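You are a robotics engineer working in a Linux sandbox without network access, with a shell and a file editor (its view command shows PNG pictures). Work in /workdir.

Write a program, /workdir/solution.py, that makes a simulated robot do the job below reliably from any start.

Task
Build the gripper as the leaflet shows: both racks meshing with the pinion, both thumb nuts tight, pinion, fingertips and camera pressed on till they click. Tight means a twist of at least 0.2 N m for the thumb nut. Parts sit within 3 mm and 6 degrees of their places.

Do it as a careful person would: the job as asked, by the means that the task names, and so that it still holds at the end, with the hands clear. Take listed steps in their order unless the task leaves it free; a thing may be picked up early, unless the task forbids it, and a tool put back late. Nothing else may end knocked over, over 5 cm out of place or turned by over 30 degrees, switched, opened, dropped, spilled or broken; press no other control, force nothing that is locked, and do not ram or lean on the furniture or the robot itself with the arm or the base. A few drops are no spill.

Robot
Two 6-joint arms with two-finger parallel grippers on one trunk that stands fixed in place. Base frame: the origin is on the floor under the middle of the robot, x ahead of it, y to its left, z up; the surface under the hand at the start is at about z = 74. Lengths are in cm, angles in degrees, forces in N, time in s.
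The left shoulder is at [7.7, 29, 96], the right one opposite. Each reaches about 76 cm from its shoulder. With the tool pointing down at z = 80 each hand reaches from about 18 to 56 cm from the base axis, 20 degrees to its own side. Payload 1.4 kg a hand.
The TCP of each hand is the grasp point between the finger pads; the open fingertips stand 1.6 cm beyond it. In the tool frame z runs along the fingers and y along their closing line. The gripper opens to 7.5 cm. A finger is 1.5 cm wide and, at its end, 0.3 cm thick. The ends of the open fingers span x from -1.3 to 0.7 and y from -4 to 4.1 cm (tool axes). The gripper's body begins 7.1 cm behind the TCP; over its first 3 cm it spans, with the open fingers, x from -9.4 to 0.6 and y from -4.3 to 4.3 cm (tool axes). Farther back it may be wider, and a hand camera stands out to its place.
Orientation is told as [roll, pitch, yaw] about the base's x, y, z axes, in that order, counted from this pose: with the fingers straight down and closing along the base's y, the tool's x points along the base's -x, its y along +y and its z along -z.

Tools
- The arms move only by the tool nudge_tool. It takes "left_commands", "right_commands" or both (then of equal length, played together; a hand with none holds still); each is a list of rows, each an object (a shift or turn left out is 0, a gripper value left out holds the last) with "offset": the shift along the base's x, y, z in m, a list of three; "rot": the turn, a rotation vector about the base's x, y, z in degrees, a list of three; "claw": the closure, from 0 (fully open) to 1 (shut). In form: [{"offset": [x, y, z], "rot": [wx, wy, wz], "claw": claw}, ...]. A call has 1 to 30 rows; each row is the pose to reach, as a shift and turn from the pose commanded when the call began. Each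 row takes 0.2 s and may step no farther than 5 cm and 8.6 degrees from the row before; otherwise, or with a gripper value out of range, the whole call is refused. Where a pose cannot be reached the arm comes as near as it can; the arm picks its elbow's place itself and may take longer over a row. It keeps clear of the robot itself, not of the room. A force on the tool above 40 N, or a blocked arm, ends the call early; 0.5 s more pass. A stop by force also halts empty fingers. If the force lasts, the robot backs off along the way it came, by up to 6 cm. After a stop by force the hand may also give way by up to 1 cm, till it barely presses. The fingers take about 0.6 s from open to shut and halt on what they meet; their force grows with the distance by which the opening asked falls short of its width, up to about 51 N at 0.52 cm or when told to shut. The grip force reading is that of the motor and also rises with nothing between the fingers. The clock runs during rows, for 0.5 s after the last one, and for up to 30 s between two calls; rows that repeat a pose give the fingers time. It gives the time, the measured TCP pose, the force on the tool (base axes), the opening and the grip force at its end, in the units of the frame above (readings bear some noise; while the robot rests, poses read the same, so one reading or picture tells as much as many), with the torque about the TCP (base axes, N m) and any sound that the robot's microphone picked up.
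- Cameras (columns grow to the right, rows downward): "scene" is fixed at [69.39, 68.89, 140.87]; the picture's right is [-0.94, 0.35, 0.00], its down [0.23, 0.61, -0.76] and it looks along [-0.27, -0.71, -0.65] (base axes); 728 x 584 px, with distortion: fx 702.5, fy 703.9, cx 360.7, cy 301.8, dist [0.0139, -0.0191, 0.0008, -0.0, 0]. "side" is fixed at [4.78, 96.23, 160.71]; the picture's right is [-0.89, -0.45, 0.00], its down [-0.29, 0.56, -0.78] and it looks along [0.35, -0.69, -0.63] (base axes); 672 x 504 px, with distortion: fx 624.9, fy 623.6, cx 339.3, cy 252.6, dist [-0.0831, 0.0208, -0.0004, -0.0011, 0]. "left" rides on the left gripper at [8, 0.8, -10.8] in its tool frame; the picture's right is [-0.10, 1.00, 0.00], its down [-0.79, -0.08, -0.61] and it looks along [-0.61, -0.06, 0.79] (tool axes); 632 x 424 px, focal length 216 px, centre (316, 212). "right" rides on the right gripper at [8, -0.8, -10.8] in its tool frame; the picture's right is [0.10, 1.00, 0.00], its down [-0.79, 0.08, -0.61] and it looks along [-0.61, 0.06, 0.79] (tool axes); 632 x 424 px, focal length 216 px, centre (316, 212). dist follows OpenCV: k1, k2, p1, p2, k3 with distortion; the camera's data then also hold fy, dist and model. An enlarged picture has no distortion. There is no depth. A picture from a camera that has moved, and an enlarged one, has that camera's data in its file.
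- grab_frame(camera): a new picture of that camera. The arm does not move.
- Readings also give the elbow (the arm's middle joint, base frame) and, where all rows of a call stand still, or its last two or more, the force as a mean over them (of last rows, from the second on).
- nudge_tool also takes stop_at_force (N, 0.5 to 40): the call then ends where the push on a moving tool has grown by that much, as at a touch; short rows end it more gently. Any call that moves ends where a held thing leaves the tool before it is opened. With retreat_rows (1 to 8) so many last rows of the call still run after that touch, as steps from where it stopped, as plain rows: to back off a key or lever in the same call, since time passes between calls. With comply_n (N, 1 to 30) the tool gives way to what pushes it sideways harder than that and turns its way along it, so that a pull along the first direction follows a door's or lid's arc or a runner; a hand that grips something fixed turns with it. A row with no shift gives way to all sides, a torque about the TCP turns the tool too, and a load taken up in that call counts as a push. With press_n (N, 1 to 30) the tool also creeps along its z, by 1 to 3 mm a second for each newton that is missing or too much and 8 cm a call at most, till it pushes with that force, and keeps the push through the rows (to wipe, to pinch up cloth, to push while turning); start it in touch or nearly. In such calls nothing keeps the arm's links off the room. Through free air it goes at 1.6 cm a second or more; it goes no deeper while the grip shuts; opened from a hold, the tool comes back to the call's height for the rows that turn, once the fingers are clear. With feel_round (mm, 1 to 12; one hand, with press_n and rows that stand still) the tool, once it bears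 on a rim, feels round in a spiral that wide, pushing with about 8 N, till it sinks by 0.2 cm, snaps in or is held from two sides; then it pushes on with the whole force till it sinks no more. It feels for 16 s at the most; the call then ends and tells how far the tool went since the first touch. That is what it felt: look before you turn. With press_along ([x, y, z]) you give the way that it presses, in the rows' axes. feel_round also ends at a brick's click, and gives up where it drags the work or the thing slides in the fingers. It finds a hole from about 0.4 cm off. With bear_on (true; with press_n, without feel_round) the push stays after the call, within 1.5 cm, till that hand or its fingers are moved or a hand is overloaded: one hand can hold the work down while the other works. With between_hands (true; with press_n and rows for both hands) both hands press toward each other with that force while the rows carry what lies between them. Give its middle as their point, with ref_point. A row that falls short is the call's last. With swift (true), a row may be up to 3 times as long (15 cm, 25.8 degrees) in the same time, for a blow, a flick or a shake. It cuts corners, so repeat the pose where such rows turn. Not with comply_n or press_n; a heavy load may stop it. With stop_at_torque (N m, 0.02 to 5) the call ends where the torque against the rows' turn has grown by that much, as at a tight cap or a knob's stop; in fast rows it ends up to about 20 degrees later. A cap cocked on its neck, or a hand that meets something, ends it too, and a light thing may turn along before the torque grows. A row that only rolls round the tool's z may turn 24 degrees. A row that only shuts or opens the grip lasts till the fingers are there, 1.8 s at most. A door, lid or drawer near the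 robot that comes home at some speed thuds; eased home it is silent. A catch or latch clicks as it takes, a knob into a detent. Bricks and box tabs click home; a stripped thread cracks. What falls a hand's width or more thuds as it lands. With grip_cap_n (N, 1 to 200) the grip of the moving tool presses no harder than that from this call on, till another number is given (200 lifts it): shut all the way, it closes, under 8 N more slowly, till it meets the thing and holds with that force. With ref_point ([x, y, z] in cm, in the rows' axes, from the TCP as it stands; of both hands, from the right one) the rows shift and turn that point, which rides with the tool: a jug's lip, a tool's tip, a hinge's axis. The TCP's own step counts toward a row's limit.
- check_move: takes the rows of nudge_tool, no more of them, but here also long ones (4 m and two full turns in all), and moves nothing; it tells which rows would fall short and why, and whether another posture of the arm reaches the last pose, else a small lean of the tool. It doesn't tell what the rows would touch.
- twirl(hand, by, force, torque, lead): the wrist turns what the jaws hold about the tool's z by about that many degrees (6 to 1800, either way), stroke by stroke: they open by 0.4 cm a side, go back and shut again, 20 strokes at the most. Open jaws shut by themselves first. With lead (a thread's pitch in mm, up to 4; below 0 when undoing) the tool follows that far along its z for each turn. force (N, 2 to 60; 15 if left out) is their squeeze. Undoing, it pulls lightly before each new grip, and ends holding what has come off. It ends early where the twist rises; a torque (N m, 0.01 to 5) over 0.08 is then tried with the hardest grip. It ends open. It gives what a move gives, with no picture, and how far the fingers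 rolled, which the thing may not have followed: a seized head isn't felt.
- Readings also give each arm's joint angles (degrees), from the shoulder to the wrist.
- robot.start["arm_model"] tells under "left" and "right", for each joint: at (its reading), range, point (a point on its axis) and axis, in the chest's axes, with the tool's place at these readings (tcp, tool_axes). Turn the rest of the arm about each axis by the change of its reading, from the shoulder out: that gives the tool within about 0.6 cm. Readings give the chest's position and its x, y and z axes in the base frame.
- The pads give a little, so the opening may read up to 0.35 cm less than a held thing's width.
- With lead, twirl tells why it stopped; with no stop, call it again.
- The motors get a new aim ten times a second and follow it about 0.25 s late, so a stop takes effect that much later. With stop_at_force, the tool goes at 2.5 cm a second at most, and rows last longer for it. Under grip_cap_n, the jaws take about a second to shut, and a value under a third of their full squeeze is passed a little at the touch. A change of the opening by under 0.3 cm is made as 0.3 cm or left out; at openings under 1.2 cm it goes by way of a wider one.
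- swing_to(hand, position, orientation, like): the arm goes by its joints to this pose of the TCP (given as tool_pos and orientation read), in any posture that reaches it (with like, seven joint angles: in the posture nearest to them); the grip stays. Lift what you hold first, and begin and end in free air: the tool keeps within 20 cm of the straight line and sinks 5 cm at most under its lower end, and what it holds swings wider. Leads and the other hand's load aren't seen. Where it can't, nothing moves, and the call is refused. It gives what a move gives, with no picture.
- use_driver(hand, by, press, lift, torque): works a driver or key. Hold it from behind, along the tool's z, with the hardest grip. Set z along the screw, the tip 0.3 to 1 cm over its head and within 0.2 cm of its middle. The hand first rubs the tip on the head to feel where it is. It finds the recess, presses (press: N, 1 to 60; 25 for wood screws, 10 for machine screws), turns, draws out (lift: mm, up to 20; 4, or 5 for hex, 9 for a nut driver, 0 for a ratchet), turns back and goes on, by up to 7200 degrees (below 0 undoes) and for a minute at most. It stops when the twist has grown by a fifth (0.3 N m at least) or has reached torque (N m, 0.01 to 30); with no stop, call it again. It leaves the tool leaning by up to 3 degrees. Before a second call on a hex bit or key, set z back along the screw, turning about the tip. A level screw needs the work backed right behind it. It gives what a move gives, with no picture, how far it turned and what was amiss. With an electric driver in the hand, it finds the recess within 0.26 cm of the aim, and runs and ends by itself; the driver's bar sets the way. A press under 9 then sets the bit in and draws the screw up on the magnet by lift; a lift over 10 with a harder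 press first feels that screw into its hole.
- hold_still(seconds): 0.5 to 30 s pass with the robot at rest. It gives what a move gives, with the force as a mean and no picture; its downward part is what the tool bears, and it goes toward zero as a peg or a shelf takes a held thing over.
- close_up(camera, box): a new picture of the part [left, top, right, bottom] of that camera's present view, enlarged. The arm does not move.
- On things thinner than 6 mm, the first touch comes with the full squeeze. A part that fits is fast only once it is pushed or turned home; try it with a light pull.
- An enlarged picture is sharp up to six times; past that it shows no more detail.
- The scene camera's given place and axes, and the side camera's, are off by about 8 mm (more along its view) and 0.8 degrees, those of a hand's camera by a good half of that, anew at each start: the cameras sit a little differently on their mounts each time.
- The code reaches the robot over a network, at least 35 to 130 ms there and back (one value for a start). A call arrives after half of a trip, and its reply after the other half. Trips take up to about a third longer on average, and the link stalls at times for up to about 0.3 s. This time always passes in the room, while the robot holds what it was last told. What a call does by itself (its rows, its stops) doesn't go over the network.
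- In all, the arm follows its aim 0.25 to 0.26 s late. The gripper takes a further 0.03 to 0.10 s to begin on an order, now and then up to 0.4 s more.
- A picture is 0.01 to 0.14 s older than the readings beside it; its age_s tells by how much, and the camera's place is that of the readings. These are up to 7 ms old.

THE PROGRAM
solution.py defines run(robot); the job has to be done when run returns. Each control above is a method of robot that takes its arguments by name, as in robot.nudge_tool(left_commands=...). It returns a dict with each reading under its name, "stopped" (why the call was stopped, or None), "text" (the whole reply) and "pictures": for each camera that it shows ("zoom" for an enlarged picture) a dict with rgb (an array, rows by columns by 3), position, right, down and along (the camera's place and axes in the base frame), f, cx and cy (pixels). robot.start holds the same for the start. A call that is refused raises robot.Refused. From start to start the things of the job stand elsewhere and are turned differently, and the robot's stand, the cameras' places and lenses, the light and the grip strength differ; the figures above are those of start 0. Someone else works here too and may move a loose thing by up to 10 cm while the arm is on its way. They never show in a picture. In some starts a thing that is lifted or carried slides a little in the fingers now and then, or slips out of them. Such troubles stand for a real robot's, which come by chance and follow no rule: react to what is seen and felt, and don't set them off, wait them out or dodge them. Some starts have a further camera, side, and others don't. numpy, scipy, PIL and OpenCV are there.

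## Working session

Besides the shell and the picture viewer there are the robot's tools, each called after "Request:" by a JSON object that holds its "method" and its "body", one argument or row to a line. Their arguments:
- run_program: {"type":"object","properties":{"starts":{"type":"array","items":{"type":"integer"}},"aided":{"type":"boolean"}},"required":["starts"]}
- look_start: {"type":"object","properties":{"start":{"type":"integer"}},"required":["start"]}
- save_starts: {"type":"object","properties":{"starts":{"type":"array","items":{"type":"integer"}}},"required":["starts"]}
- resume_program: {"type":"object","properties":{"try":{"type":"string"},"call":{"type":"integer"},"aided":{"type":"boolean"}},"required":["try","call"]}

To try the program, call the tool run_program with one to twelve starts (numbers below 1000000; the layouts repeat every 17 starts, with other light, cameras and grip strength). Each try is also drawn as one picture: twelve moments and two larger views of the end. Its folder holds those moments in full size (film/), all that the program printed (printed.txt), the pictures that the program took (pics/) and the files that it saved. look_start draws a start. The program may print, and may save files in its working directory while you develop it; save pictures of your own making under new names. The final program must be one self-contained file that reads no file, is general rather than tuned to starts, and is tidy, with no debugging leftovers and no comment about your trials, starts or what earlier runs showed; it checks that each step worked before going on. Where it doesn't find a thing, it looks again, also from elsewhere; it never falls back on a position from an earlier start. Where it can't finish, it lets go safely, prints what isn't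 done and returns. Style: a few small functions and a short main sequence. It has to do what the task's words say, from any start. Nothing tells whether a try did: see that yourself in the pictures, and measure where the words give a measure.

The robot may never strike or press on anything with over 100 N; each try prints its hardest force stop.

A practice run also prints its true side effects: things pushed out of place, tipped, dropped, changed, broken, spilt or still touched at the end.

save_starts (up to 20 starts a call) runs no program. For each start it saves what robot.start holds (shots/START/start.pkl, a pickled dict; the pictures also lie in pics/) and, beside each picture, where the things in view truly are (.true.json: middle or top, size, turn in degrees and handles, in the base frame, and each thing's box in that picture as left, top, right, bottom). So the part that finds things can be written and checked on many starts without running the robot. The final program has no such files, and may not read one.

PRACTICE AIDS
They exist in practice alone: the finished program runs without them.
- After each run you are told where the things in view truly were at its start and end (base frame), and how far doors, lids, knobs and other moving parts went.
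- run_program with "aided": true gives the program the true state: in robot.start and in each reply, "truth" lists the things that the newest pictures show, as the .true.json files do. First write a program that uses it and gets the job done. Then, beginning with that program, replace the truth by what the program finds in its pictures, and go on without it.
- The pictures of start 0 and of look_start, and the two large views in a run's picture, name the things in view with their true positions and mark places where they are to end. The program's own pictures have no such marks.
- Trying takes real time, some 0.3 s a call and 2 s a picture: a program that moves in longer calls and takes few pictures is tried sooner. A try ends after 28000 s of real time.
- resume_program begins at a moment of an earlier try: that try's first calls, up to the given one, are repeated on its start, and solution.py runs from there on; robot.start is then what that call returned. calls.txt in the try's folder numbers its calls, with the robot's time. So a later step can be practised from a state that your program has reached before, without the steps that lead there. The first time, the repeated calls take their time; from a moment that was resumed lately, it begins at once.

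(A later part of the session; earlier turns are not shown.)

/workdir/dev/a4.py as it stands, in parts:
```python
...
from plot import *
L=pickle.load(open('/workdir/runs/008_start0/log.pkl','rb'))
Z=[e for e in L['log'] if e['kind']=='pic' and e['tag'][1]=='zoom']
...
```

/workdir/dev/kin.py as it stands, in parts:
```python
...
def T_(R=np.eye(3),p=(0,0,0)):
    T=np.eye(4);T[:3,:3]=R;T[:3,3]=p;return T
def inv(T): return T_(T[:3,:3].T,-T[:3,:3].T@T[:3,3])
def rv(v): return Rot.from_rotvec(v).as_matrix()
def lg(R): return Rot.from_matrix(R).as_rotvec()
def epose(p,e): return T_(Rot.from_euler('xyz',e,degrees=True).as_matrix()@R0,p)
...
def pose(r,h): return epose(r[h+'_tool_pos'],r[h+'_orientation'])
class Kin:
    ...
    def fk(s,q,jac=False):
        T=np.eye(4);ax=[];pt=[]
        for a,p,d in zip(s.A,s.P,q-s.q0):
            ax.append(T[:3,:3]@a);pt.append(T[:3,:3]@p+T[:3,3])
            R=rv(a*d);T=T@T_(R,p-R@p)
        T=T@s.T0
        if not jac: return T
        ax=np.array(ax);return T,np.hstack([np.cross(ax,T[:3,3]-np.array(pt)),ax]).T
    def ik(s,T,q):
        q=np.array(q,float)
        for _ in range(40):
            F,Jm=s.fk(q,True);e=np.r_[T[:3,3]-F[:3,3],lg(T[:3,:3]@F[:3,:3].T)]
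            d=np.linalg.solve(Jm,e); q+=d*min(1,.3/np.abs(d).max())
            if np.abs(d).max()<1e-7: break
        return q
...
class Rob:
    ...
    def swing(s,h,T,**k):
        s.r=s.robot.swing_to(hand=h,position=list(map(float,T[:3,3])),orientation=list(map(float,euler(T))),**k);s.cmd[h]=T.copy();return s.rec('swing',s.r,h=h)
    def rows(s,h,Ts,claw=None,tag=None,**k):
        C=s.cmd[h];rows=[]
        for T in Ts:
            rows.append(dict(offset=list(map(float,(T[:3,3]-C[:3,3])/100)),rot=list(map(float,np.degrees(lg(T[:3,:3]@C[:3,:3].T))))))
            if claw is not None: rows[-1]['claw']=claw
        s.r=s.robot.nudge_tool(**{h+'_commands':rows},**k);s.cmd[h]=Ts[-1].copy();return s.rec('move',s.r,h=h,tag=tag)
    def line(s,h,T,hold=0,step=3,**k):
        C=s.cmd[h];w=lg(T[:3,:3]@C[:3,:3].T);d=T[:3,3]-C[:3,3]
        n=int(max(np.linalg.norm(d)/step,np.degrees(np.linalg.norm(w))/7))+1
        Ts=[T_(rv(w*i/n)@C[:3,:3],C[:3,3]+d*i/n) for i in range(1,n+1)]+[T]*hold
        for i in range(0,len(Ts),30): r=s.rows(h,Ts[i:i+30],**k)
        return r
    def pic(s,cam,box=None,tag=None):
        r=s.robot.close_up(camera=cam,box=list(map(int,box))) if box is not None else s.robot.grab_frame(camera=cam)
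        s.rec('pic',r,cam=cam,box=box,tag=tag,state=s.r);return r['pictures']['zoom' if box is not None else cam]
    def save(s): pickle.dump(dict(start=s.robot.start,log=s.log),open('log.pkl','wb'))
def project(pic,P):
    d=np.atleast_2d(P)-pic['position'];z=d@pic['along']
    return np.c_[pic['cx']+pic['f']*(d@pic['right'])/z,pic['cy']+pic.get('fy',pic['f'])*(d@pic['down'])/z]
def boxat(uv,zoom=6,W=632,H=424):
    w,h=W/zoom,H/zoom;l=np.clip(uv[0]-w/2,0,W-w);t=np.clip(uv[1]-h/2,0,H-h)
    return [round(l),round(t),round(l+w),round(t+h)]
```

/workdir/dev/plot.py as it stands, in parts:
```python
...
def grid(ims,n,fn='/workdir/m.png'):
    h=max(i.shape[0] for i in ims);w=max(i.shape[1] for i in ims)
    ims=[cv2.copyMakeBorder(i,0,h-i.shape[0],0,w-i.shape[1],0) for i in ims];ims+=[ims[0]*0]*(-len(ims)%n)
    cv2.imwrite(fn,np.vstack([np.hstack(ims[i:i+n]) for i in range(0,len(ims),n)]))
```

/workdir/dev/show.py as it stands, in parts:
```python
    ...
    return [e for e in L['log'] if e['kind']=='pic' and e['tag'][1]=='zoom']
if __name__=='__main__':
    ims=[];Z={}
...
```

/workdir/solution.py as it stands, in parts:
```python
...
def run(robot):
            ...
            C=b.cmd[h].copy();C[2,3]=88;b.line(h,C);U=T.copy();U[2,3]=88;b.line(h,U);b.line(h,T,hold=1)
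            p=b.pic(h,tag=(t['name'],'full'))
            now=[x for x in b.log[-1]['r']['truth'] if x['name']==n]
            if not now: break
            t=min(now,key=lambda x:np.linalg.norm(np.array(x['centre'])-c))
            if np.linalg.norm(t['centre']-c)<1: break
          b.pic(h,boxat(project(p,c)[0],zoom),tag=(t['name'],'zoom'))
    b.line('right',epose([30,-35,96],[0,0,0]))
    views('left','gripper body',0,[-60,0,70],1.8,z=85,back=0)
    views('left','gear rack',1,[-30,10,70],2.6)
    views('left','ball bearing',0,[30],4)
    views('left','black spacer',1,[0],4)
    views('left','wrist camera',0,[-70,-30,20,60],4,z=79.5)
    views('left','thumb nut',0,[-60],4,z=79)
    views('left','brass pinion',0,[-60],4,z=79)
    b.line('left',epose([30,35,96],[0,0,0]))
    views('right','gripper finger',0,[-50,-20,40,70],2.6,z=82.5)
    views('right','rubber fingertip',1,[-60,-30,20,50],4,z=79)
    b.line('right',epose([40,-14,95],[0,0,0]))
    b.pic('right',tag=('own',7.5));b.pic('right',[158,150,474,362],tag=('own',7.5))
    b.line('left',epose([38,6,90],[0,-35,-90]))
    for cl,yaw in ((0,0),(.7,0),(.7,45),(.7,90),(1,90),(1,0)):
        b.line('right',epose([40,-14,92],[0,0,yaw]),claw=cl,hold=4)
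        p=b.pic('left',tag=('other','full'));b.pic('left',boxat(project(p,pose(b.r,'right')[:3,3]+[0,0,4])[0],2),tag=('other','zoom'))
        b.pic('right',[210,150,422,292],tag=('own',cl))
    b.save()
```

```bash
cd /workdir; cat > dev/vis.py <<'EOF'
import numpy as np, cv2
from scipy.spatial import ConvexHull
from kin import T_,inv,rv,lg
Z=np.array([0,0,1.])
def unit(v): return v/(np.linalg.norm(v,axis=-1,keepdims=True)+1e-12)
def apply(T,P): return P@T[:3,:3].T+T[:3,3]
def twist(d): return T_(rv(d[3:]),d[:3])
def rect(x0,x1,y0,y1): return np.array([[x0,y0],[x1,y0],[x1,y1],[x0,y1]],float)
def ring(r,x=0,y=0,n=24):
    a=np.arange(n)*2*np.pi/n;return np.c_[x+r*np.cos(a),y+r*np.sin(a)]
STEP=0.12
class Shape:
    """Edge samples (rows: axis point, tangent, the two face normals, rounding radius, outline-only flag) and convex solids."""
    def __init__(s): s.E=np.zeros((0,14));s.solids=[];s.counts=None;s.used=[]
    def edge(s,a,b,n1,n2,rho=0,outline=False):
        a,b,n1,n2=(np.array(v,float) for v in(a,b,n1,n2));L=np.linalg.norm(b-a)
        n=max(1,round((L-2*rho*(not outline))/STEP)) if s.counts is None else s.counts[len(s.used)];s.used.append(n)
        m=0 if outline else min(rho+.03,L/4)/L
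        P=a+(b-a)*(m+(1-2*m)*(np.arange(n)[:,None]+.5)/n)-rho*(n1+n2)/(1+n1@n2)
        s.E=np.vstack([s.E,np.c_[P,np.tile(np.r_[(b-a)/L,n1,n2,rho,outline],(n,1))]]);return s
    def loop(s,poly,z,up=1,side=1,rho=0):
        for a,b in zip(poly,np.roll(poly,-1,0)): s.edge([*a,z],[*b,z],up*Z,side*unit(np.cross([*(b-a),0],Z)),rho)
        return s
    def circle(s,r,z,x=0,y=0,up=1,side=1,rho=0):
        n=max(16,round(2*np.pi*r/STEP)) if s.counts is None else s.counts[len(s.used)];s.used.append(n)
        o=np.c_[ring(1,n=n),np.zeros(n)];u=np.tile(up*Z,(n,1))
        s.E=np.vstack([s.E,np.c_[[x,y,z]+o*r-rho*(u+side*o),np.cross(Z,o),u,side*o,np.full(n,rho),np.zeros(n)]]);return s
    def solid(s,poly,z0,z1):
        s.solids.append(np.array([[*p,z] for z in(z0,z1) for p in poly]));return s
    def posts(s,poly,z0,z1,rho=0,outline=False):
        N=unit(np.cross(np.c_[np.roll(poly,-1,0)-poly,np.zeros(len(poly))],Z))
        for p,n1,n2 in zip(poly,np.roll(N,1,0),N): s.edge([*p,z0],[*p,z1],n1,n2,rho,outline)
        return s
    def box(s,x0,x1,y0,y1,z0,z1,rho=0,foot=True):
        p=rect(x0,x1,y0,y1);s.loop(p,z1,rho=rho).posts(p,z0,z1,rho).solid(p,z0,z1)
        return s.loop(p,z0,-1,rho=rho) if foot else s
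    def cyl(s,r,z0,z1,x=0,y=0,rho=0,top=True,foot=True):
        s.posts(rect(x-r,x+r,y-r,y+r),z0,z1-rho,r,True).solid(ring(r,x,y,12),z0,z1)
        if top: s.circle(r,z1,x,y,rho=rho)
        return s.circle(r,z0,x,y,-1) if foot else s
    def planes(s):
        if not hasattr(s,'_pl'):
            s._pl=[np.unique(np.round(ConvexHull(v).equations,5),axis=0) for v in s.solids]
        return s._pl
class Pic:
    def __init__(s,p):
        s.rgb=p['rgb'];s.f=np.array([p['f'],p.get('fy',p['f'])]);s.c=np.array([p['cx'],p['cy']])
        from scipy.spatial.transform import Rotation as Rot
        s.T=T_(Rot.from_matrix(np.array([p['right'],p['down'],p['along']]).T).as_matrix(),p['position'])
        s.size=np.array(s.rgb.shape[1::-1])
        s.im=cv2.GaussianBlur(s.rgb.astype(np.float32),(0,0),.8)
    def uv(s,P): return P[...,:2]/P[...,2:]*s.f+s.c-.5
    def ray(s,uv): uv=np.asarray(uv,float);return np.concatenate([(uv+.5-s.c)/s.f,np.ones(uv.shape[:-1]+(1,))],-1)
def hidden(P,blockers,margin=-.025):
    """Which camera-frame points lie behind one of the (shape, camera-from-shape) blockers."""
    out=np.zeros(len(P),bool)
    for shape,T,*m in blockers:
        I=inv(T);Q=apply(I,P);D=I[:3,3]-Q
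        for pl in shape.planes():
            a=Q@pl[:,:3].T+pl[:,3]-(m[0] if m else margin);b=D@pl[:,:3].T;t=-a/np.where(b==0,1e-9,b)
            out|=np.where(b<0,t,0).max(1).clip(0)<np.where(b>=0,t,1).min(1).clip(None,1)
    return out
def contour(shape,T):
    """Edge points and tangents in the camera frame, which of them face the camera, and which are outline."""
    E=shape.E;A,t,n1,n2=E[:,:3],E[:,3:6],E[:,6:9],E[:,9:12]
    v=unit(inv(T)[:3,3]-A);f1,f2=(n1*v).sum(1)>0,(n2*v).sum(1)>0;sil=f1^f2
    n=unit(np.cross(t,v));n*=np.sign((n*(n1+n2)).sum(1))[:,None];n=np.where(sil[:,None],n,unit(n1+n2))
    R=T[:3,:3].T
    return apply(T,A+E[:,12:13]*n),t@R,n@R,sil|(f1&f2&(E[:,13]==0)),sil
def edges(pic,shape,T,blockers=(),idx=False):
    P,t,n,ok,sil=contour(shape,T);uv=pic.uv(P)
    ok&=(P[:,2]>1)&(uv>3).all(1)&(uv<pic.size-4).all(1)
    ok[ok]=~hidden(P[ok],[(shape,T),*blockers])
    P,t,n,uv=P[ok],t[ok],n[ok],uv[ok];d=unit(pic.uv(P+.01*t)-uv);N=np.c_[d[:,1],-d[:,0]]
    N*=np.where(((pic.uv(P+.01*n)-uv)*N).sum(1)<0,-1,1)[:,None]
    return (P,uv,N,ok) if idx else (P,uv,N,sil[ok])
def sample(im,uv): return cv2.remap(im,uv.astype(np.float32),None,cv2.INTER_LINEAR,borderMode=cv2.BORDER_REPLICATE)
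def seek(pic,uv,N,reach):
    """Offset along each normal to the likeliest colour step, and how much it counts."""
    R=int(reach)+2;s=np.arange(-R-1,R+2.);G=uv[:,None]+s[:,None]*N[:,None];t=np.c_[-N[:,1],N[:,0]][:,None]
    prof=sum(sample(pic.im,G+k*t) for k in(-1.5,0,1.5))/3
    g=np.linalg.norm(prof[:,2:]-prof[:,:-2],axis=2)/2;s=s[2:-2];a,b,c=g[:,:-2],g[:,1:-1],g[:,2:]
    score=np.where((b>=a)&(b>c)&(b>1.5),b/(b+6),0)*np.exp(-.5*(s/(.6*reach))**2)
    k=score.argmax(1);i=np.arange(len(uv));a,b,c=a[i,k],b[i,k],c[i,k]
    return s[k]+np.clip(.5*(a-c)/np.minimum(a-2*b+c,-1e-6),-.5,.5),np.where(score[i,k]>0,b/(b+6),0)
def jacobian(pic,P,N,T):
    """Change of the points' pixel offset along N for a twist of the shape in its own frame."""
    g=N*pic.f/P[:,2:];g=np.c_[g,-(g*P[:,:2]).sum(1)/P[:,2]]@T[:3,:3]
    return np.c_[g,np.cross(apply(inv(T),P),g)]
def fit(pic,shape,T,sigma,blockers=(),reaches=(12,8,5,3,2,2),T0=None):
    T0=T if T0 is None else T0;W=np.diag(1/np.square(sigma))
    for reach in reaches:
        P,uv,N,_=edges(pic,shape,T,blockers)
        if len(P)<10: return T,0
        d,w=seek(pic,uv,N,reach);Jm=jacobian(pic,P,N,T);D=inv(T)@T0;e=np.r_[D[:3,3],lg(D[:3,:3])];x=np.zeros(6)
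        for c in(1,.6,.4):
            u=w/(1+((d-Jm@x)/(c*reach))**2)**2/(1+.3*reach)**2
            x=np.linalg.solve(Jm.T@(Jm*u[:,None])+W,Jm.T@(u*d)+W@e)
        T=T@twist(x)
    return T,np.mean(w*(np.abs(d-Jm@x)<1.2))
def shift(pic,shape,T,reach,blockers=(),scale=3):
    """Slides the shape's edges over the picture by up to reach pixels; gives the best pose and its score."""
    if not hasattr(pic,'maps'): pic.maps={}
    if scale not in pic.maps:
        im=cv2.GaussianBlur(cv2.resize(pic.im,None,fx=1/scale,fy=1/scale,interpolation=cv2.INTER_AREA),(0,0),.6)
        gx,gy=(cv2.Sobel(im,-1,i,1-i,scale=1/8) for i in(1,0));M=[]
        for a in np.arange(12)*np.pi/12:
            u=np.linalg.norm(gx*np.cos(a)+gy*np.sin(a),axis=2);v=np.linalg.norm(gy*np.cos(a)-gx*np.sin(a),axis=2)
            g=np.maximum(u-1.5*v,0);M.append(cv2.GaussianBlur((g/(g+6)).astype(np.float32),(0,0),.8))
        pic.maps[scale]=np.array(M)
    r=int(reach/scale)+1;M=np.pad(pic.maps[scale],((0,0),(r+1,r+1),(r+1,r+1)))
    P,uv,N,_=edges(pic,shape,T,blockers)
    if len(P)<10: return T,0
    k=np.round(np.arctan2(N[:,1],N[:,0])*12/np.pi).astype(int)%12;u,v=np.round((uv+.5)/scale+.5).astype(int).T
    S=np.lib.stride_tricks.sliding_window_view(M,(2*r+1,2*r+1),(1,2))[k,v,u].mean(0)
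    dv,du=np.array(np.unravel_index(S.argmax(),S.shape))-r
    return T_(p=[*(np.array([du,dv])*scale/pic.f*P[:,2].mean()),0])@T,S.max()
def draw(pic,items,gamma=.7,k=1,crop=True,blockers=()):
    im=cv2.resize((255*(pic.rgb[...,::-1]/255.)**gamma).astype(np.uint8),None,fx=k,fy=k,interpolation=cv2.INTER_CUBIC);U=[]
    for shape,T in items:
        P,uv,N,_=edges(pic,shape,T,[*blockers,*[i for i in items if i[1] is not T]]);U.append(uv)
        if not len(P): continue
        d,w=seek(pic,uv,N,2)
        for p,ok in zip((uv+.5)*k-.5,(np.abs(d)<1.2)&(w>0)): cv2.circle(im,tuple(np.round(p*16).astype(int)),12,(0,255,255) if ok else (255,0,255),-1,cv2.LINE_AA,4)
    U=np.vstack(U)*k
    if crop and len(U): a=np.maximum(U.min(0)-20,0).astype(int);b=(U.max(0)+20).astype(int);im=im[a[1]:b[1],a[0]:b[0]]
    return im
EOF
cat > dev/models.py <<'EOF'
from vis import *
import json,os
D=dict(
 body=dict(w=2.9,h=3.1,px0=-1.08,px1=3.08,py=1.08,g0=1.33,g1=2.48,ga=3.7,gb=4.5,sx=5.22,sr=.3,sh=7.5,tr=.18,bx=1.35,by=-4.8,bh=1.8,kx=.57,ky0=-4.2,ky1=-3.6,kh=2.8),
 servo=dict(x0=-1.,x1=3.,h=3.7,e0=-1.7,e1=3.7,ey=.9,ez=2.95,et=.25,dx=.35,dy=.5,dr=.22,br=.65,bh=3.9,sr=.29,sh=4.4,tr=.24),
 pinion=dict(ro=1.35,ri=1.02,wt=.04,wr=.14,h=1.,sr=.37,sh=1.8,tr=.27),
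 bearing=dict(r=1.1,h=.7,r1=.92,r2=.57,r3=.42),
 rack=dict(h=2.8,w=.5,ty=.83,tz=1.8,t0=-2.36,p=.471,wt=.04,wr=.16,x0=1.,x1=2.1,pw=.4,ph=4.8),
 spacer=dict(r=.7,h=2.3,ri=.36),
 cover=dict(w=2.9,h=.7,cr=1.2,hx=5.22,hr=.36,a=.5,b=3.95,y0=1.4,y1=2.35),
 nut=dict(r=1.25,h=1.3,tr=1.15,c=.1,ri=.3,z0=.4),
 finger=dict(w=.95,y0=-.8,y1=2.7,h=1.6,hx=.62,hy=.45,ux=.65,u0=1.,u1=2.8,uh=4.,tx=.4,t0=1.1,t1=2.7,th=6.),
 tip=dict(x=.75,y=1.15,h=2.1,cx=.7,cy=1.15,ch=2.5,hx=.42,hy=.85),
 camera=dict(x=1.1,y=.8,h=2.6,m=1.2,lr=.55,lh=3.2,hx=.6,hy=.32),
)
if os.path.exists('/workdir/dev/dims.json'):
    for k,v in json.load(open('/workdir/dev/dims.json')).items(): D[k].update({a:b for a,b in v.items() if a in D[k]})
def build(name,d=None,counts=None):
    d=type('d',(),d or D[name]);s=Shape();s.counts=counts
    if name=='body':
        s.box(-6.6,6.6,-d.w,d.w,0,d.h,foot=False)
        for p in(rect(d.px0,d.px1,-d.py,d.py),rect(-d.ga,d.gb,-d.g1,-d.g0),rect(-d.gb,d.ga,d.g0,d.g1)): s.loop(p,d.h,side=-1)
        for x in(-d.sx,d.sx): s.cyl(d.sr,d.h,d.sh-.15,x,top=False).circle(d.tr,d.sh,x)
        s.box(-d.bx,d.bx,d.by,-d.w+.1,0,d.bh,foot=False).box(-d.kx,d.kx,d.ky0,d.ky1,d.bh,d.kh,.03,False)
    if name=='servo':
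        s.box(d.x0,d.x1,-1,1,0,d.h,.06).box(d.e0,d.e1,-d.ey,d.ey,d.ez,d.ez+d.et,.03)
        for x in(d.e0+d.dx,d.e1-d.dx):
            for y in(-d.dy,d.dy): s.circle(d.dr,d.ez+d.et,x,y)
        s.cyl(d.br,d.h,d.bh,foot=False).cyl(d.sr,d.bh,d.sh-.05,top=False).circle(d.tr,d.sh)
    if name=='pinion':
        t=np.array([[d.ri,-d.wr],[d.ro,-d.wt],[d.ro,d.wt],[d.ri,d.wr]])
        for a in np.arange(16)*np.pi/8:
            p=t@rv(a*Z)[:2,:2].T
            for z,up in((d.h,1),(0,-1)):
                for u,v in((p[0],p[1]),(p[2],p[3])): s.edge([*u,z],[*v,z],up*Z,unit(np.cross([*(v-u),0],Z)))
            s.solid(p,0,d.h)
        s.solid(ring(d.ri,n=12),0,d.h).cyl(d.sr,d.h,d.sh-.1,top=False).circle(d.tr,d.sh)
    if name=='bearing':
        s.cyl(d.r,0,d.h,rho=.03).circle(d.r1,d.h).circle(d.r2,d.h).circle(d.r3,d.h,side=-1)
    if name=='rack':
        s.box(-3.2,3.2,-d.w,d.w,0,d.h,.04).box(d.x0,d.x1,-d.pw,d.pw,d.h-.1,d.ph,.06,False)
        for x in d.t0+d.p*np.arange(11):
            p=np.array([[x+d.wr,d.w],[x+d.wt,d.ty],[x-d.wt,d.ty],[x-d.wr,d.w]])
            for z,up in((d.h,1),(d.tz,-1)):
                for u,v in((p[0],p[1]),(p[2],p[3])): s.edge([*u,z],[*v,z],up*Z,unit(np.cross([*(v-u),0],Z)))
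            s.solid(p,d.tz,d.h)
    if name=='spacer': s.cyl(d.r,0,d.h,rho=.03).circle(d.ri,d.h,side=-1)
    if name=='cover':
        s.box(-6.6,6.6,-d.w,d.w,0,d.h).circle(d.cr,d.h,side=-1)
        for k in(1,-1): s.circle(d.hr,d.h,k*d.hx,side=-1).loop(k*rect(-d.b,-d.a,d.y0,d.y1),d.h,side=-1)
    if name=='nut': s.cyl(d.r,d.z0,d.h-d.c).circle(d.tr,d.h).circle(d.ri,d.h,side=-1)
    if name=='finger':
        s.box(-d.w,d.w,d.y0,d.y1,0,d.h,.02).loop(rect(-d.hx,d.hx,-d.hy,d.hy),d.h,side=-1)
        s.box(-d.ux,d.ux,d.u0,d.u1,d.h-.1,d.uh,.06,False).box(-d.tx,d.tx,d.t0,d.t1,d.uh-.1,d.th,.06,False)
    if name=='tip':
        s.box(-d.x,d.x,-d.y,d.y,0,d.h).box(-d.cx,d.cx,-d.cy,d.cy,d.h-.3,d.ch,.15,False).loop(rect(-d.hx,d.hx,-d.hy,d.hy),0,-1,-1)
    if name=='camera':
        s.box(-d.x,d.x,-d.y,d.y,0,d.h,.02).cyl(d.lr,d.h,d.lh,rho=.04,foot=False).loop(rect(-d.hx,d.hx,-d.hy,d.hy),0,-1,-1)
    return s
NAMES={'gripper body':'body','servo':'servo','ball bearing':'bearing','cover plate':'cover','gear rack':'rack','black spacer':'spacer','gripper finger':'finger','brass pinion':'pinion','thumb nut':'nut','rubber fingertip':'tip','wrist camera':'camera'}
def rest(name):
    "pose of the part on the table for yaw 0, about its middle"
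    V=np.vstack(build(name).solids);R={'tip':rv([0,np.pi/2,0]),'camera':rv([np.pi/2,0,0])}.get(name,np.eye(3))
    V=V@R.T;c=(V.min(0)+V.max(0))/2;return T_(R,[-c[0],-c[1],-V[:,2].min()*(name in('tip','camera'))+{'bearing':1.2,'cover':1.4}.get(name,0)])
EOF
cat > dev/bundle.py <<'EOF'
import sys,pickle;from models import *;from plot import grid
np.set_printoptions(precision=3,suppress=True,linewidth=200)
def collect(name,runs=('007_start0','008_start0')):
    V=[]
    for run in runs:
        L=pickle.load(open(f'/workdir/runs/{run}/log.pkl','rb'))
        for e in L['log']:
            if e['kind']=='pic' and e['tag'][1]=='zoom' and NAMES.get(e['tag'][0])==name:
                pic=Pic(e['r']['pictures']['zoom']);ts=[t for t in e['r']['truth'] if t['name']==e['tag'][0]]
                if not ts: continue
                off=lambda t:np.linalg.norm(pic.uv(apply(inv(pic.T),np.array(t['centre'])))-pic.size/2)
                t=min(ts,key=off)
                if off(t)<120: V.append((pic,t,e))
    return V
def init(name,V):
    s=build(name);out=[]
    for pic,t,e in V:
        best=[]
        for dy in (0,90,180,270):
          for ddy in (-3,0,3):
            T=inv(pic.T)@T_(rv(np.radians(t['yaw']+dy+ddy)*Z),[*t['centre'][:2],74])@rest(name)
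            T,sc=shift(pic,s,T,100,scale=5 if name in('body','cover') else 4);best.append((sc,dy,T))
        best.sort(key=lambda b:-b[0]);res=[]
        for sc,dy,T in best[:4]:
            T,q=fit(pic,s,T,[.5,.5,.5,.03,.03,.05],reaches=(20,14,10,8,5,3,3));res.append((q,dy,T))
        q,dy,T=max(res,key=lambda b:b[0]);print(name,dy,round(q,2),end='; ');out.append(T)
    print();return out
def bundle(name,V,Ts,fixed=(),reaches=(10,8,6,5,4,3,3,2,2,2),prior=.1):
    d=dict(D[name]);keys=[k for k in d if k not in fixed];n=len(keys)
    for reach in reaches:
        s=build(name,d);S=[build(name,{**d,k:d[k]+1e-3},s.used) for k in keys];H=np.eye(n)/prior**2;g=np.array([D[name][k]-d[k] for k in keys])/prior**2
        for i,(pic,t,e) in enumerate(V):
            Ts[i],q=fit(pic,s,Ts[i],[1,1,1,.05,.05,.05],reaches=(reach,));T=Ts[i]
            P,uv,N,ok=edges(pic,s,T,idx=True);r,w=seek(pic,uv,N,reach);w=w/(1+(r/(.6*reach))**2)**2
            A=np.array([((pic.uv(contour(x,T)[0][ok])-uv)*N).sum(1)/1e-3 for x in S]).T;B=jacobian(pic,P,N,T)
            K=np.linalg.solve(B.T@(B*w[:,None])+np.diag([1,1,1,400,400,400]),B.T*w);A2=A-B@(K@A)
            H+=A2.T@(A2*w[:,None]);g+=A2.T@(w*(r-B@(K@r)))
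        x=np.linalg.solve(H,g)
        for k,v in zip(keys,x): d[k]+=v
    sd=np.sqrt(np.diag(np.linalg.inv(H)));print(name,' '.join(f'{k}={d[k]:.3f}'+('?' if v>.02 else '') for k,v in zip(keys,sd)))
    return d
FIX=dict(body=[],servo=['x0'],pinion=['ro','ri'],bearing=['r'],rack=[],spacer=['h'],cover=[],nut=['r','h'],finger=['th'],tip=['ch'],camera=['x'])
if __name__=='__main__':
    ims=[];new=json.load(open('/workdir/dev/dims.json')) if os.path.exists('/workdir/dev/dims.json') else {}
    for name in sys.argv[2:]:
        V=collect(name);Ts=init(name,V);d=bundle(name,V,Ts,FIX[name]);s=build(name,d);new[name]={k:round(v,3) for k,v in d.items()}
        for i in np.unique(np.linspace(0,len(V)-1,int(sys.argv[1])).astype(int)):
            im=draw(V[i][0],[(s,Ts[i])],k=2);k=480/max(im.shape);ims.append(cv2.resize(im,None,fx=k,fy=k,interpolation=cv2.INTER_AREA))
        pickle.dump(Ts,open(f'/tmp/Ts_{name}.pkl','wb'))
    json.dump(new,open('/tmp/dims.json','w'));grid(ims,4)
EOF
cd dev; time python3 bundle.py 4 body servo rack
```

```text
body 0 0.78; body 0 0.71; body 0 0.65; body 0 0.61; body 0 0.77; body 0 0.65; body 0 0.63; 
body w=2.907 h=3.142? px0=-1.069 px1=3.057 py=1.051 g0=1.338 g1=2.412 ga=3.646 gb=4.416 sx=5.216 sr=0.295 sh=7.516? tr=0.200 bx=1.393 by=-4.799 bh=1.721? kx=0.589 ky0=-4.199 ky1=-3.663 kh=2.821?
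servo 0 0.42; servo 180 0.38; servo 0 0.43; 
servo x1=3.007 h=3.757? e0=-1.680 e1=3.708 ey=0.898 ez=2.921? et=0.153? dx=0.294 dy=0.501 dr=0.207 br=0.666 bh=3.911? sr=0.270 sh=4.436? tr=0.303
rack 180 0.53; rack 180 0.54; rack 180 0.5; rack 180 0.51; rack 180 0.51; rack 180 0.47; rack 180 0.61; 
rack h=2.695 w=0.488 ty=0.831? tz=1.748? t0=-2.064 p=0.470 wt=0.043? wr=0.162 x0=1.233 x1=2.377 pw=0.406 ph=4.822
real	0m7.362s
user	0m7.175s
sys	0m0.308s
```

View /workdir/m.png

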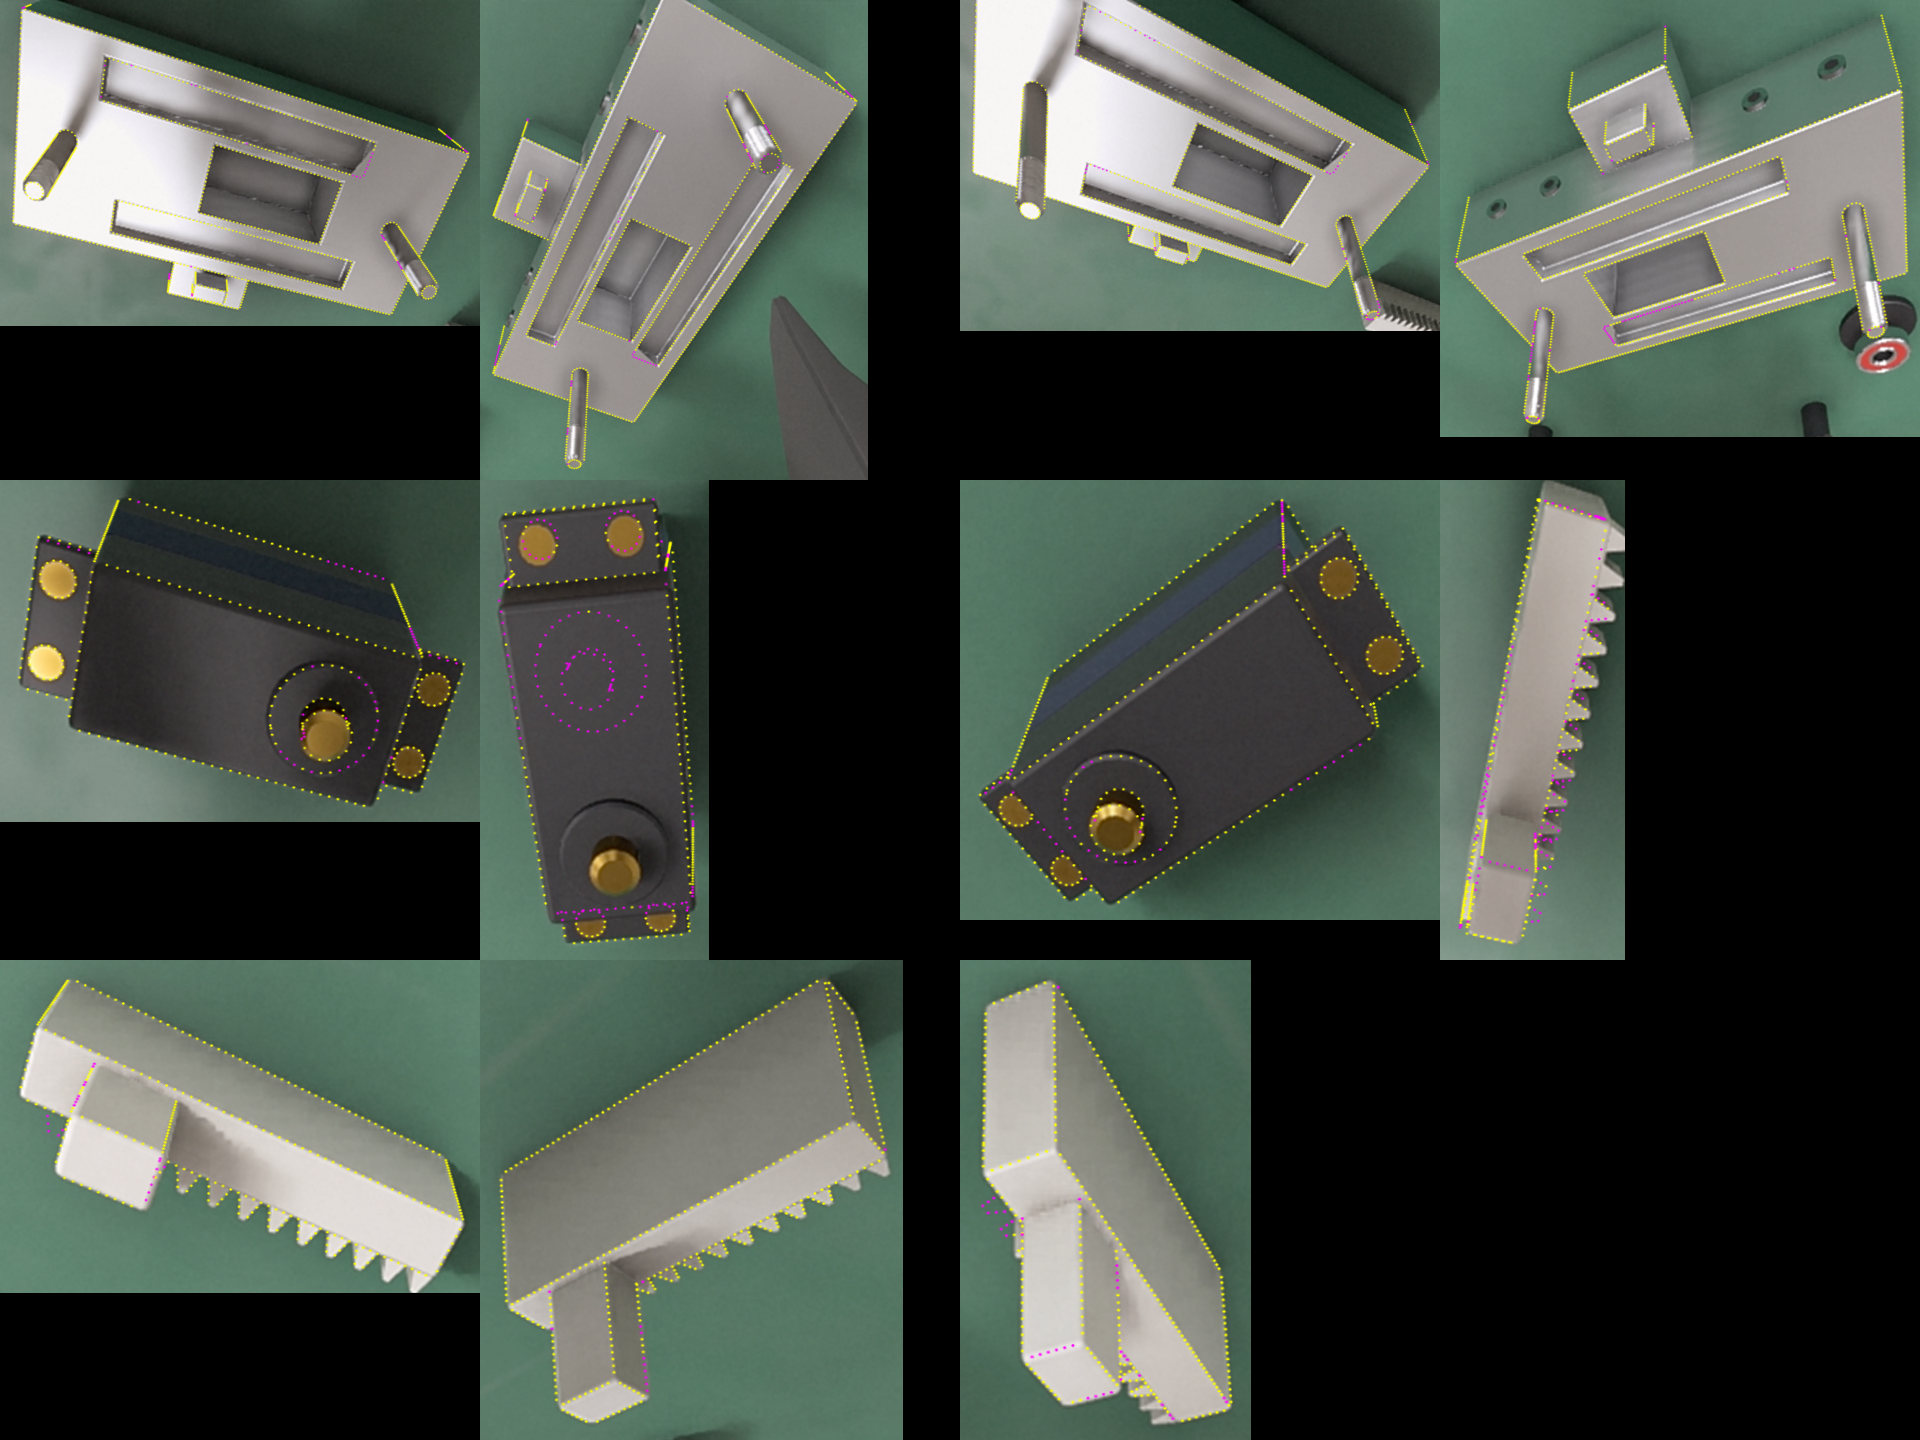

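```bash
cd /workdir/dev; cp /tmp/dims.json dims.json; python3 - <<'EOF'
import json
d=json.load(open('dims.json'));d['rack']['t0']=-3.0;d['servo'].update(sr=.29,tr=.22,et=.2);json.dump(d,open('dims.json','w'))
s=open('bundle.py').read()
s=s.replace("for dy in (0,90,180,270):","for dy in dict(body=[0],servo=[0],rack=[180],cover=[0]).get(name,(0,90,180,270)):")
open('bundle.py','w').write(s)
EOF
python3 bundle.py 1 servo rack; cp /tmp/dims.json dims.json; python3 bundle.py 2 rack pinion bearing spacer nut cover finger tip camera; python3 -c "
import cv2;im=cv2.imread('/workdir/m.png');cv2.imwrite('/workdir/m.png',cv2.resize(im,None,fx=.75,fy=.75,interpolation=cv2.INTER_AREA))"
```

```text
servo 0 0.56; servo 0 0.46; servo 0 0.53; 
servo x1=3.004 h=3.748? e0=-1.693 e1=3.712 ey=0.893 ez=2.808? et=0.249? dx=0.292 dy=0.502 dr=0.206 br=0.662 bh=3.908? sr=0.281 sh=4.397? tr=0.305
rack 180 0.65; rack 180 0.79; rack 180 0.61; rack 180 0.56; rack 180 0.75; rack 180 0.75; rack 180 0.77; 
rack h=2.689 w=0.486 ty=0.831? tz=1.799? t0=-3.007 p=0.472 wt=0.042? wr=0.160 x0=1.220 x1=2.358 pw=0.407 ph=4.814
rack 180 0.64; rack 180 0.8; rack 180 0.6; rack 180 0.55; rack 180 0.75; rack 180 0.75; rack 180 0.77; 
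rack h=2.689 w=0.486 ty=0.831? tz=1.836? t0=-3.007 p=0.472 wt=0.042? wr=0.160 x0=1.220 x1=2.358 pw=0.407 ph=4.814
pinion 180 0.69; pinion 180 0.67; pinion 0 0.73; 
pinion wt=0.054? wr=0.158? h=1.000? sr=0.380 sh=1.787? tr=0.285
bearing 90 0.54; bearing 0 0.59; bearing 180 0.64; 
bearing h=0.614 r1=0.922 r2=0.568 r3=0.391
spacer 180 0.52; spacer 90 0.56; spacer 90 0.66; 
spacer r=0.705 ri=0.329
nut 0 0.39; nut 180 0.54; nut 90 0.67; 
nut tr=1.146 c=0.098 ri=0.322 z0=0.489
cover 0 0.71; cover 0 0.84; cover 0 0.8; 
cover w=2.898 h=0.607? cr=1.178 hx=5.197 hr=0.359 a=0.554 b=3.853 y0=1.373 y1=2.350
finger 180 0.67; finger 180 0.72; finger 180 0.7; finger 180 0.6; finger 180 0.73; finger 180 0.74; finger 180 0.7; finger 180 0.72; 
finger w=0.949 y0=-0.753 y1=2.760 h=1.606 hx=0.635 hy=0.435 ux=0.645 u0=0.987 u1=2.756 uh=3.967 tx=0.396 t0=1.082 t1=2.656
tip 90 0.11; tip 270 0.2; tip 0 0.2; tip 90 0.22; tip 270 0.42; tip 270 0.28; tip 0 0.32; tip 270 0.29; 
tip x=0.737 y=1.139 h=2.129 cx=0.737 cy=1.115 hx=0.421? hy=0.653
camera 0 0.46; camera 0 0.56; camera 0 0.46; camera 0 0.47; camera 0 0.51; 
camera y=0.798 h=2.608 m=1.200? lr=0.593 lh=3.227 hx=0.633 hy=0.331
```

View /workdir/m.png

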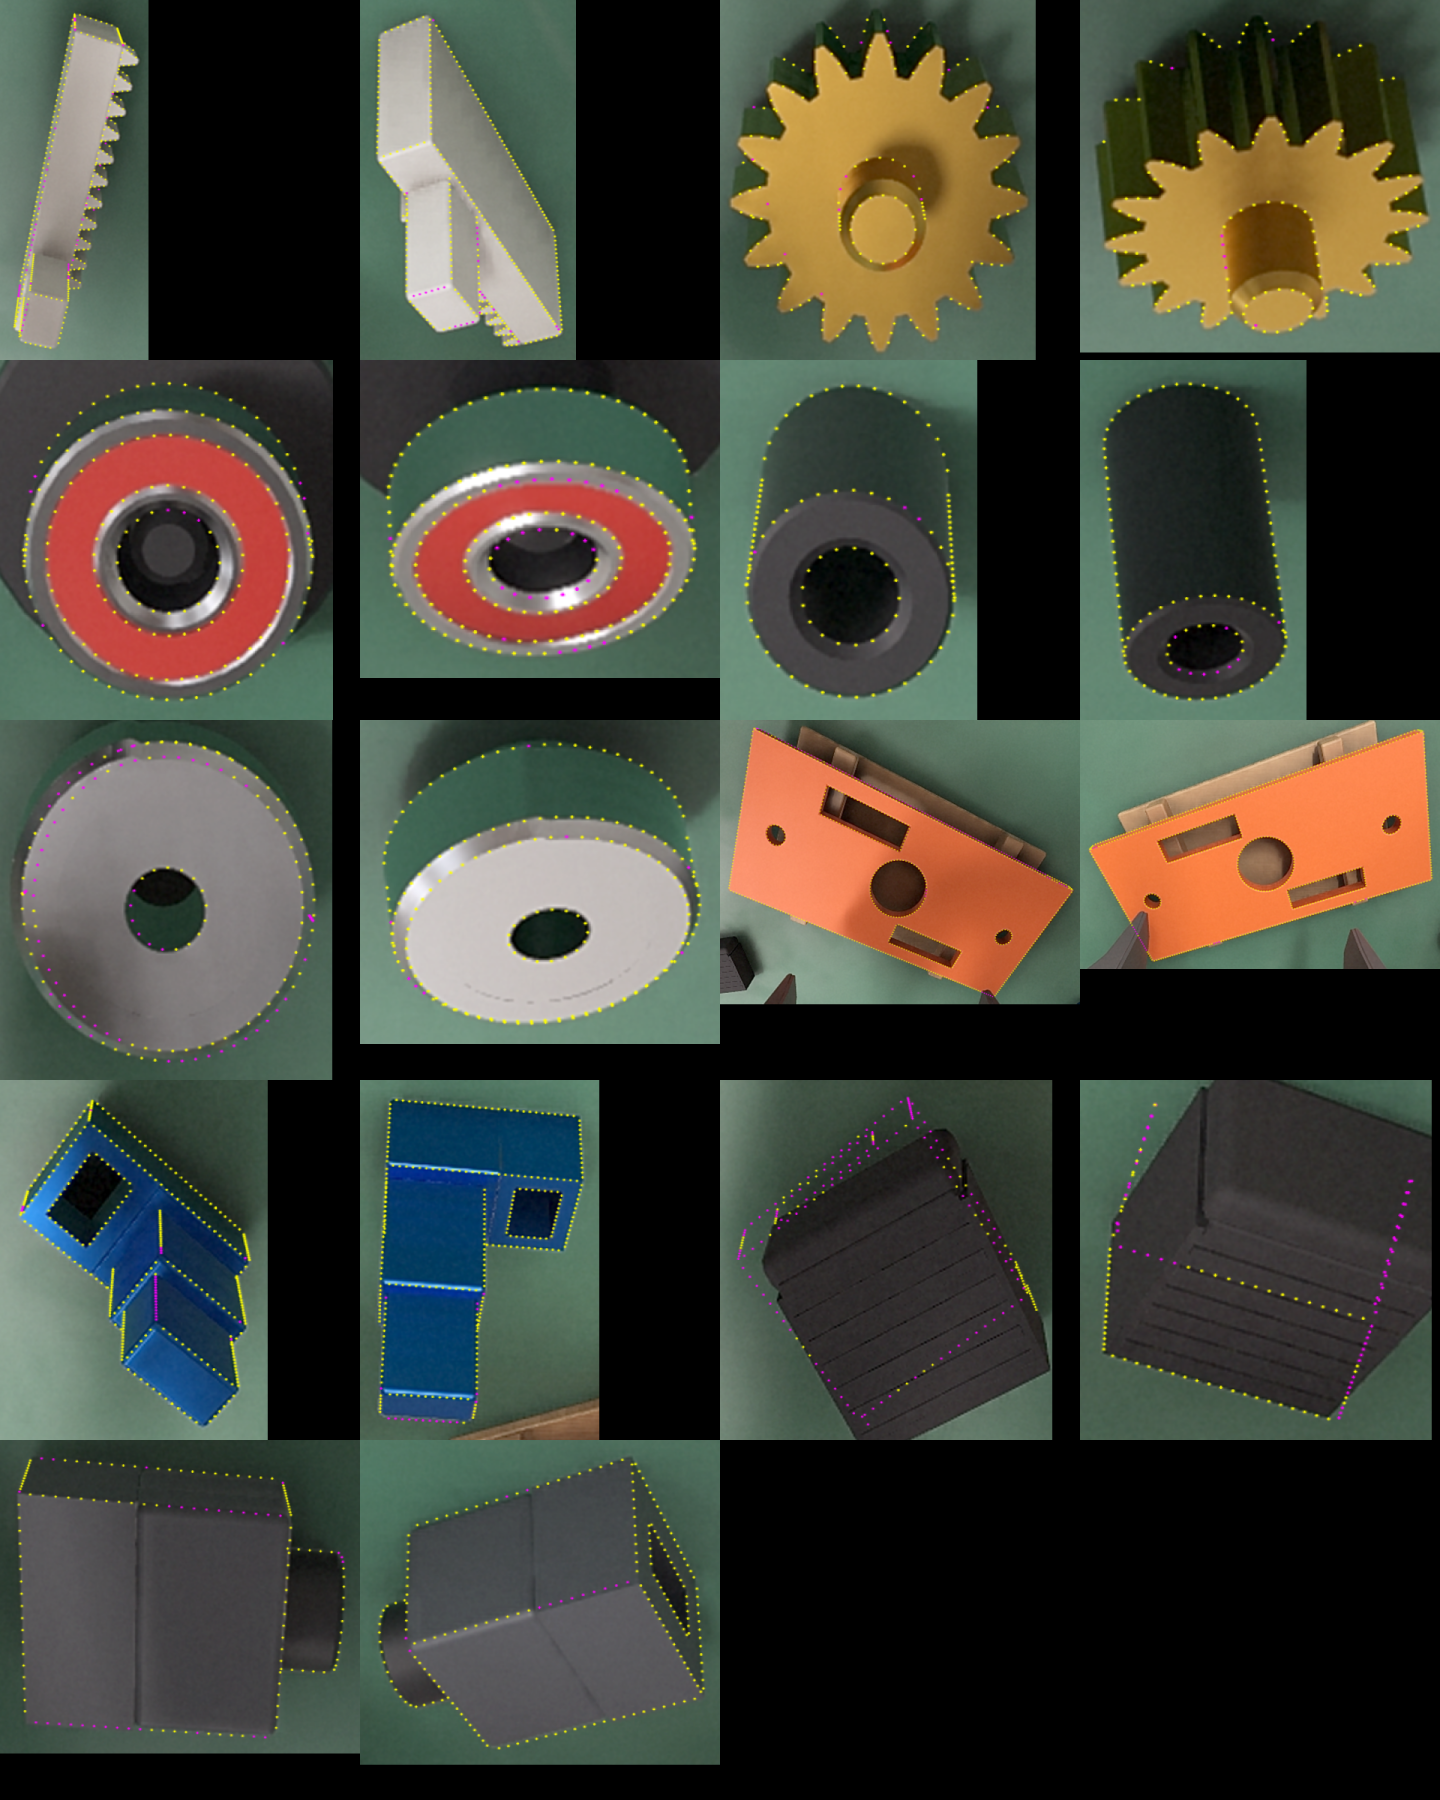

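```bash
cd /workdir/dev; python3 - <<'EOF'
import json
d=json.load(open('/tmp/dims.json'));d.pop('tip');json.dump(d,open('dims.json','w'))
s=open('bundle.py').read()
s=s.replace("cover=[0]).get","cover=[0],finger=[180],camera=[0],tip=range(0,360,6)).get").replace("for ddy in (-3,0,3):","for ddy in (-3,0,3) if name!='tip' else [0]:").replace("best[:4]","best[:8]")
open('bundle.py','w').write(s)
s=open('models.py').read()
s=s.replace("""        for p in(rect(d.px0,d.px1,-d.py,d.py),rect(-d.ga,d.gb,-d.g1,-d.g0),rect(-d.gb,d.ga,d.g0,d.g1)): s.loop(p,d.h,side=-1)
""","""        s.loop(rect(d.px0,d.px1,-d.py,d.py),d.h,side=-1).loop(rect(-d.ga,d.gb,-d.g1,-d.g0),d.h,side=-1)
        s.loop(np.array([[-d.gb,d.g0],[d.ga-.4,d.g0],[d.ga,d.g1],[-d.gb,d.g1]]),d.h,side=-1)
""")
open('models.py','w').write(s)
EOF
python3 bundle.py 4 tip; cp /tmp/dims.json dims.json; cd ..
cat > solution.py <<'EOF'
import sys; sys.path.insert(0,'/workdir/dev')
from kin import *
def run(robot):
    b=Rob(robot);rng=np.random.default_rng(1)
    c=np.array([t for t in robot.start['truth'] if t['name']=='gripper body'][0]['centre'])
    for h,o,sg in(('left','right',1),('right','left',-1)):
        b.line(o,epose([25,-40*sg,100],[0,0,0]));k=b.k[h];n=0
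        while n<30:
            T=epose(c+[rng.uniform(-12,8),rng.uniform(-14,14),rng.uniform(8,17)],[rng.uniform(-10,10),rng.uniform(-35,35),rng.uniform(-100,100)])
            q=k.ik(T,np.radians([20,30,80,70,90,20]))
            if np.abs(k.fk(q)-T).max()>1e-3 or (q<k.rng[:,0]+.1).any() or (q>k.rng[:,1]-.1).any() or T[0,3]>56: continue
            cam=(T@[8,0,-10.8,1])[:3];d=T[:3,:3].T@(c-cam);d/=np.linalg.norm(d)
            if d@[-.61,0,.79]<.8 or d[0]<-.5: continue
            n+=1;b.line(h,T,hold=1)
            for rep in range(1+(n%3==0)*2):
                if rep: b.rows(h,[k.fk(q+np.radians(3)*(-1)**rep*np.array([1,-1,1,1,1,1])),T,T],swift=True)
                cam=pose(b.r,h);P=dict(position=(cam@[8,.8*sg,-10.8,1])[:3],right=cam[:3,:3]@[-.1*sg,1,0],down=cam[:3,:3]@[-.79,-.08*sg,-.61],along=cam[:3,:3]@[-.61,-.06*sg,.79],f=216.3,cx=316,cy=212)
                b.pic(h,boxat(project(P,c)[0],2.2),tag=('gripper body','zoom'))
        b.line(h,epose([30,25*sg,97],[0,0,0]))
    b.save()
EOF
```

```text
tip 258 0.52; tip 252 0.56; tip 252 0.53; tip 72 0.47; tip 156 0.7; tip 258 0.66; tip 252 0.6; tip 258 0.5; 
tip x=0.741 y=1.140 h=2.049 cx=0.742 cy=1.126 hx=0.417? hy=0.850?
```

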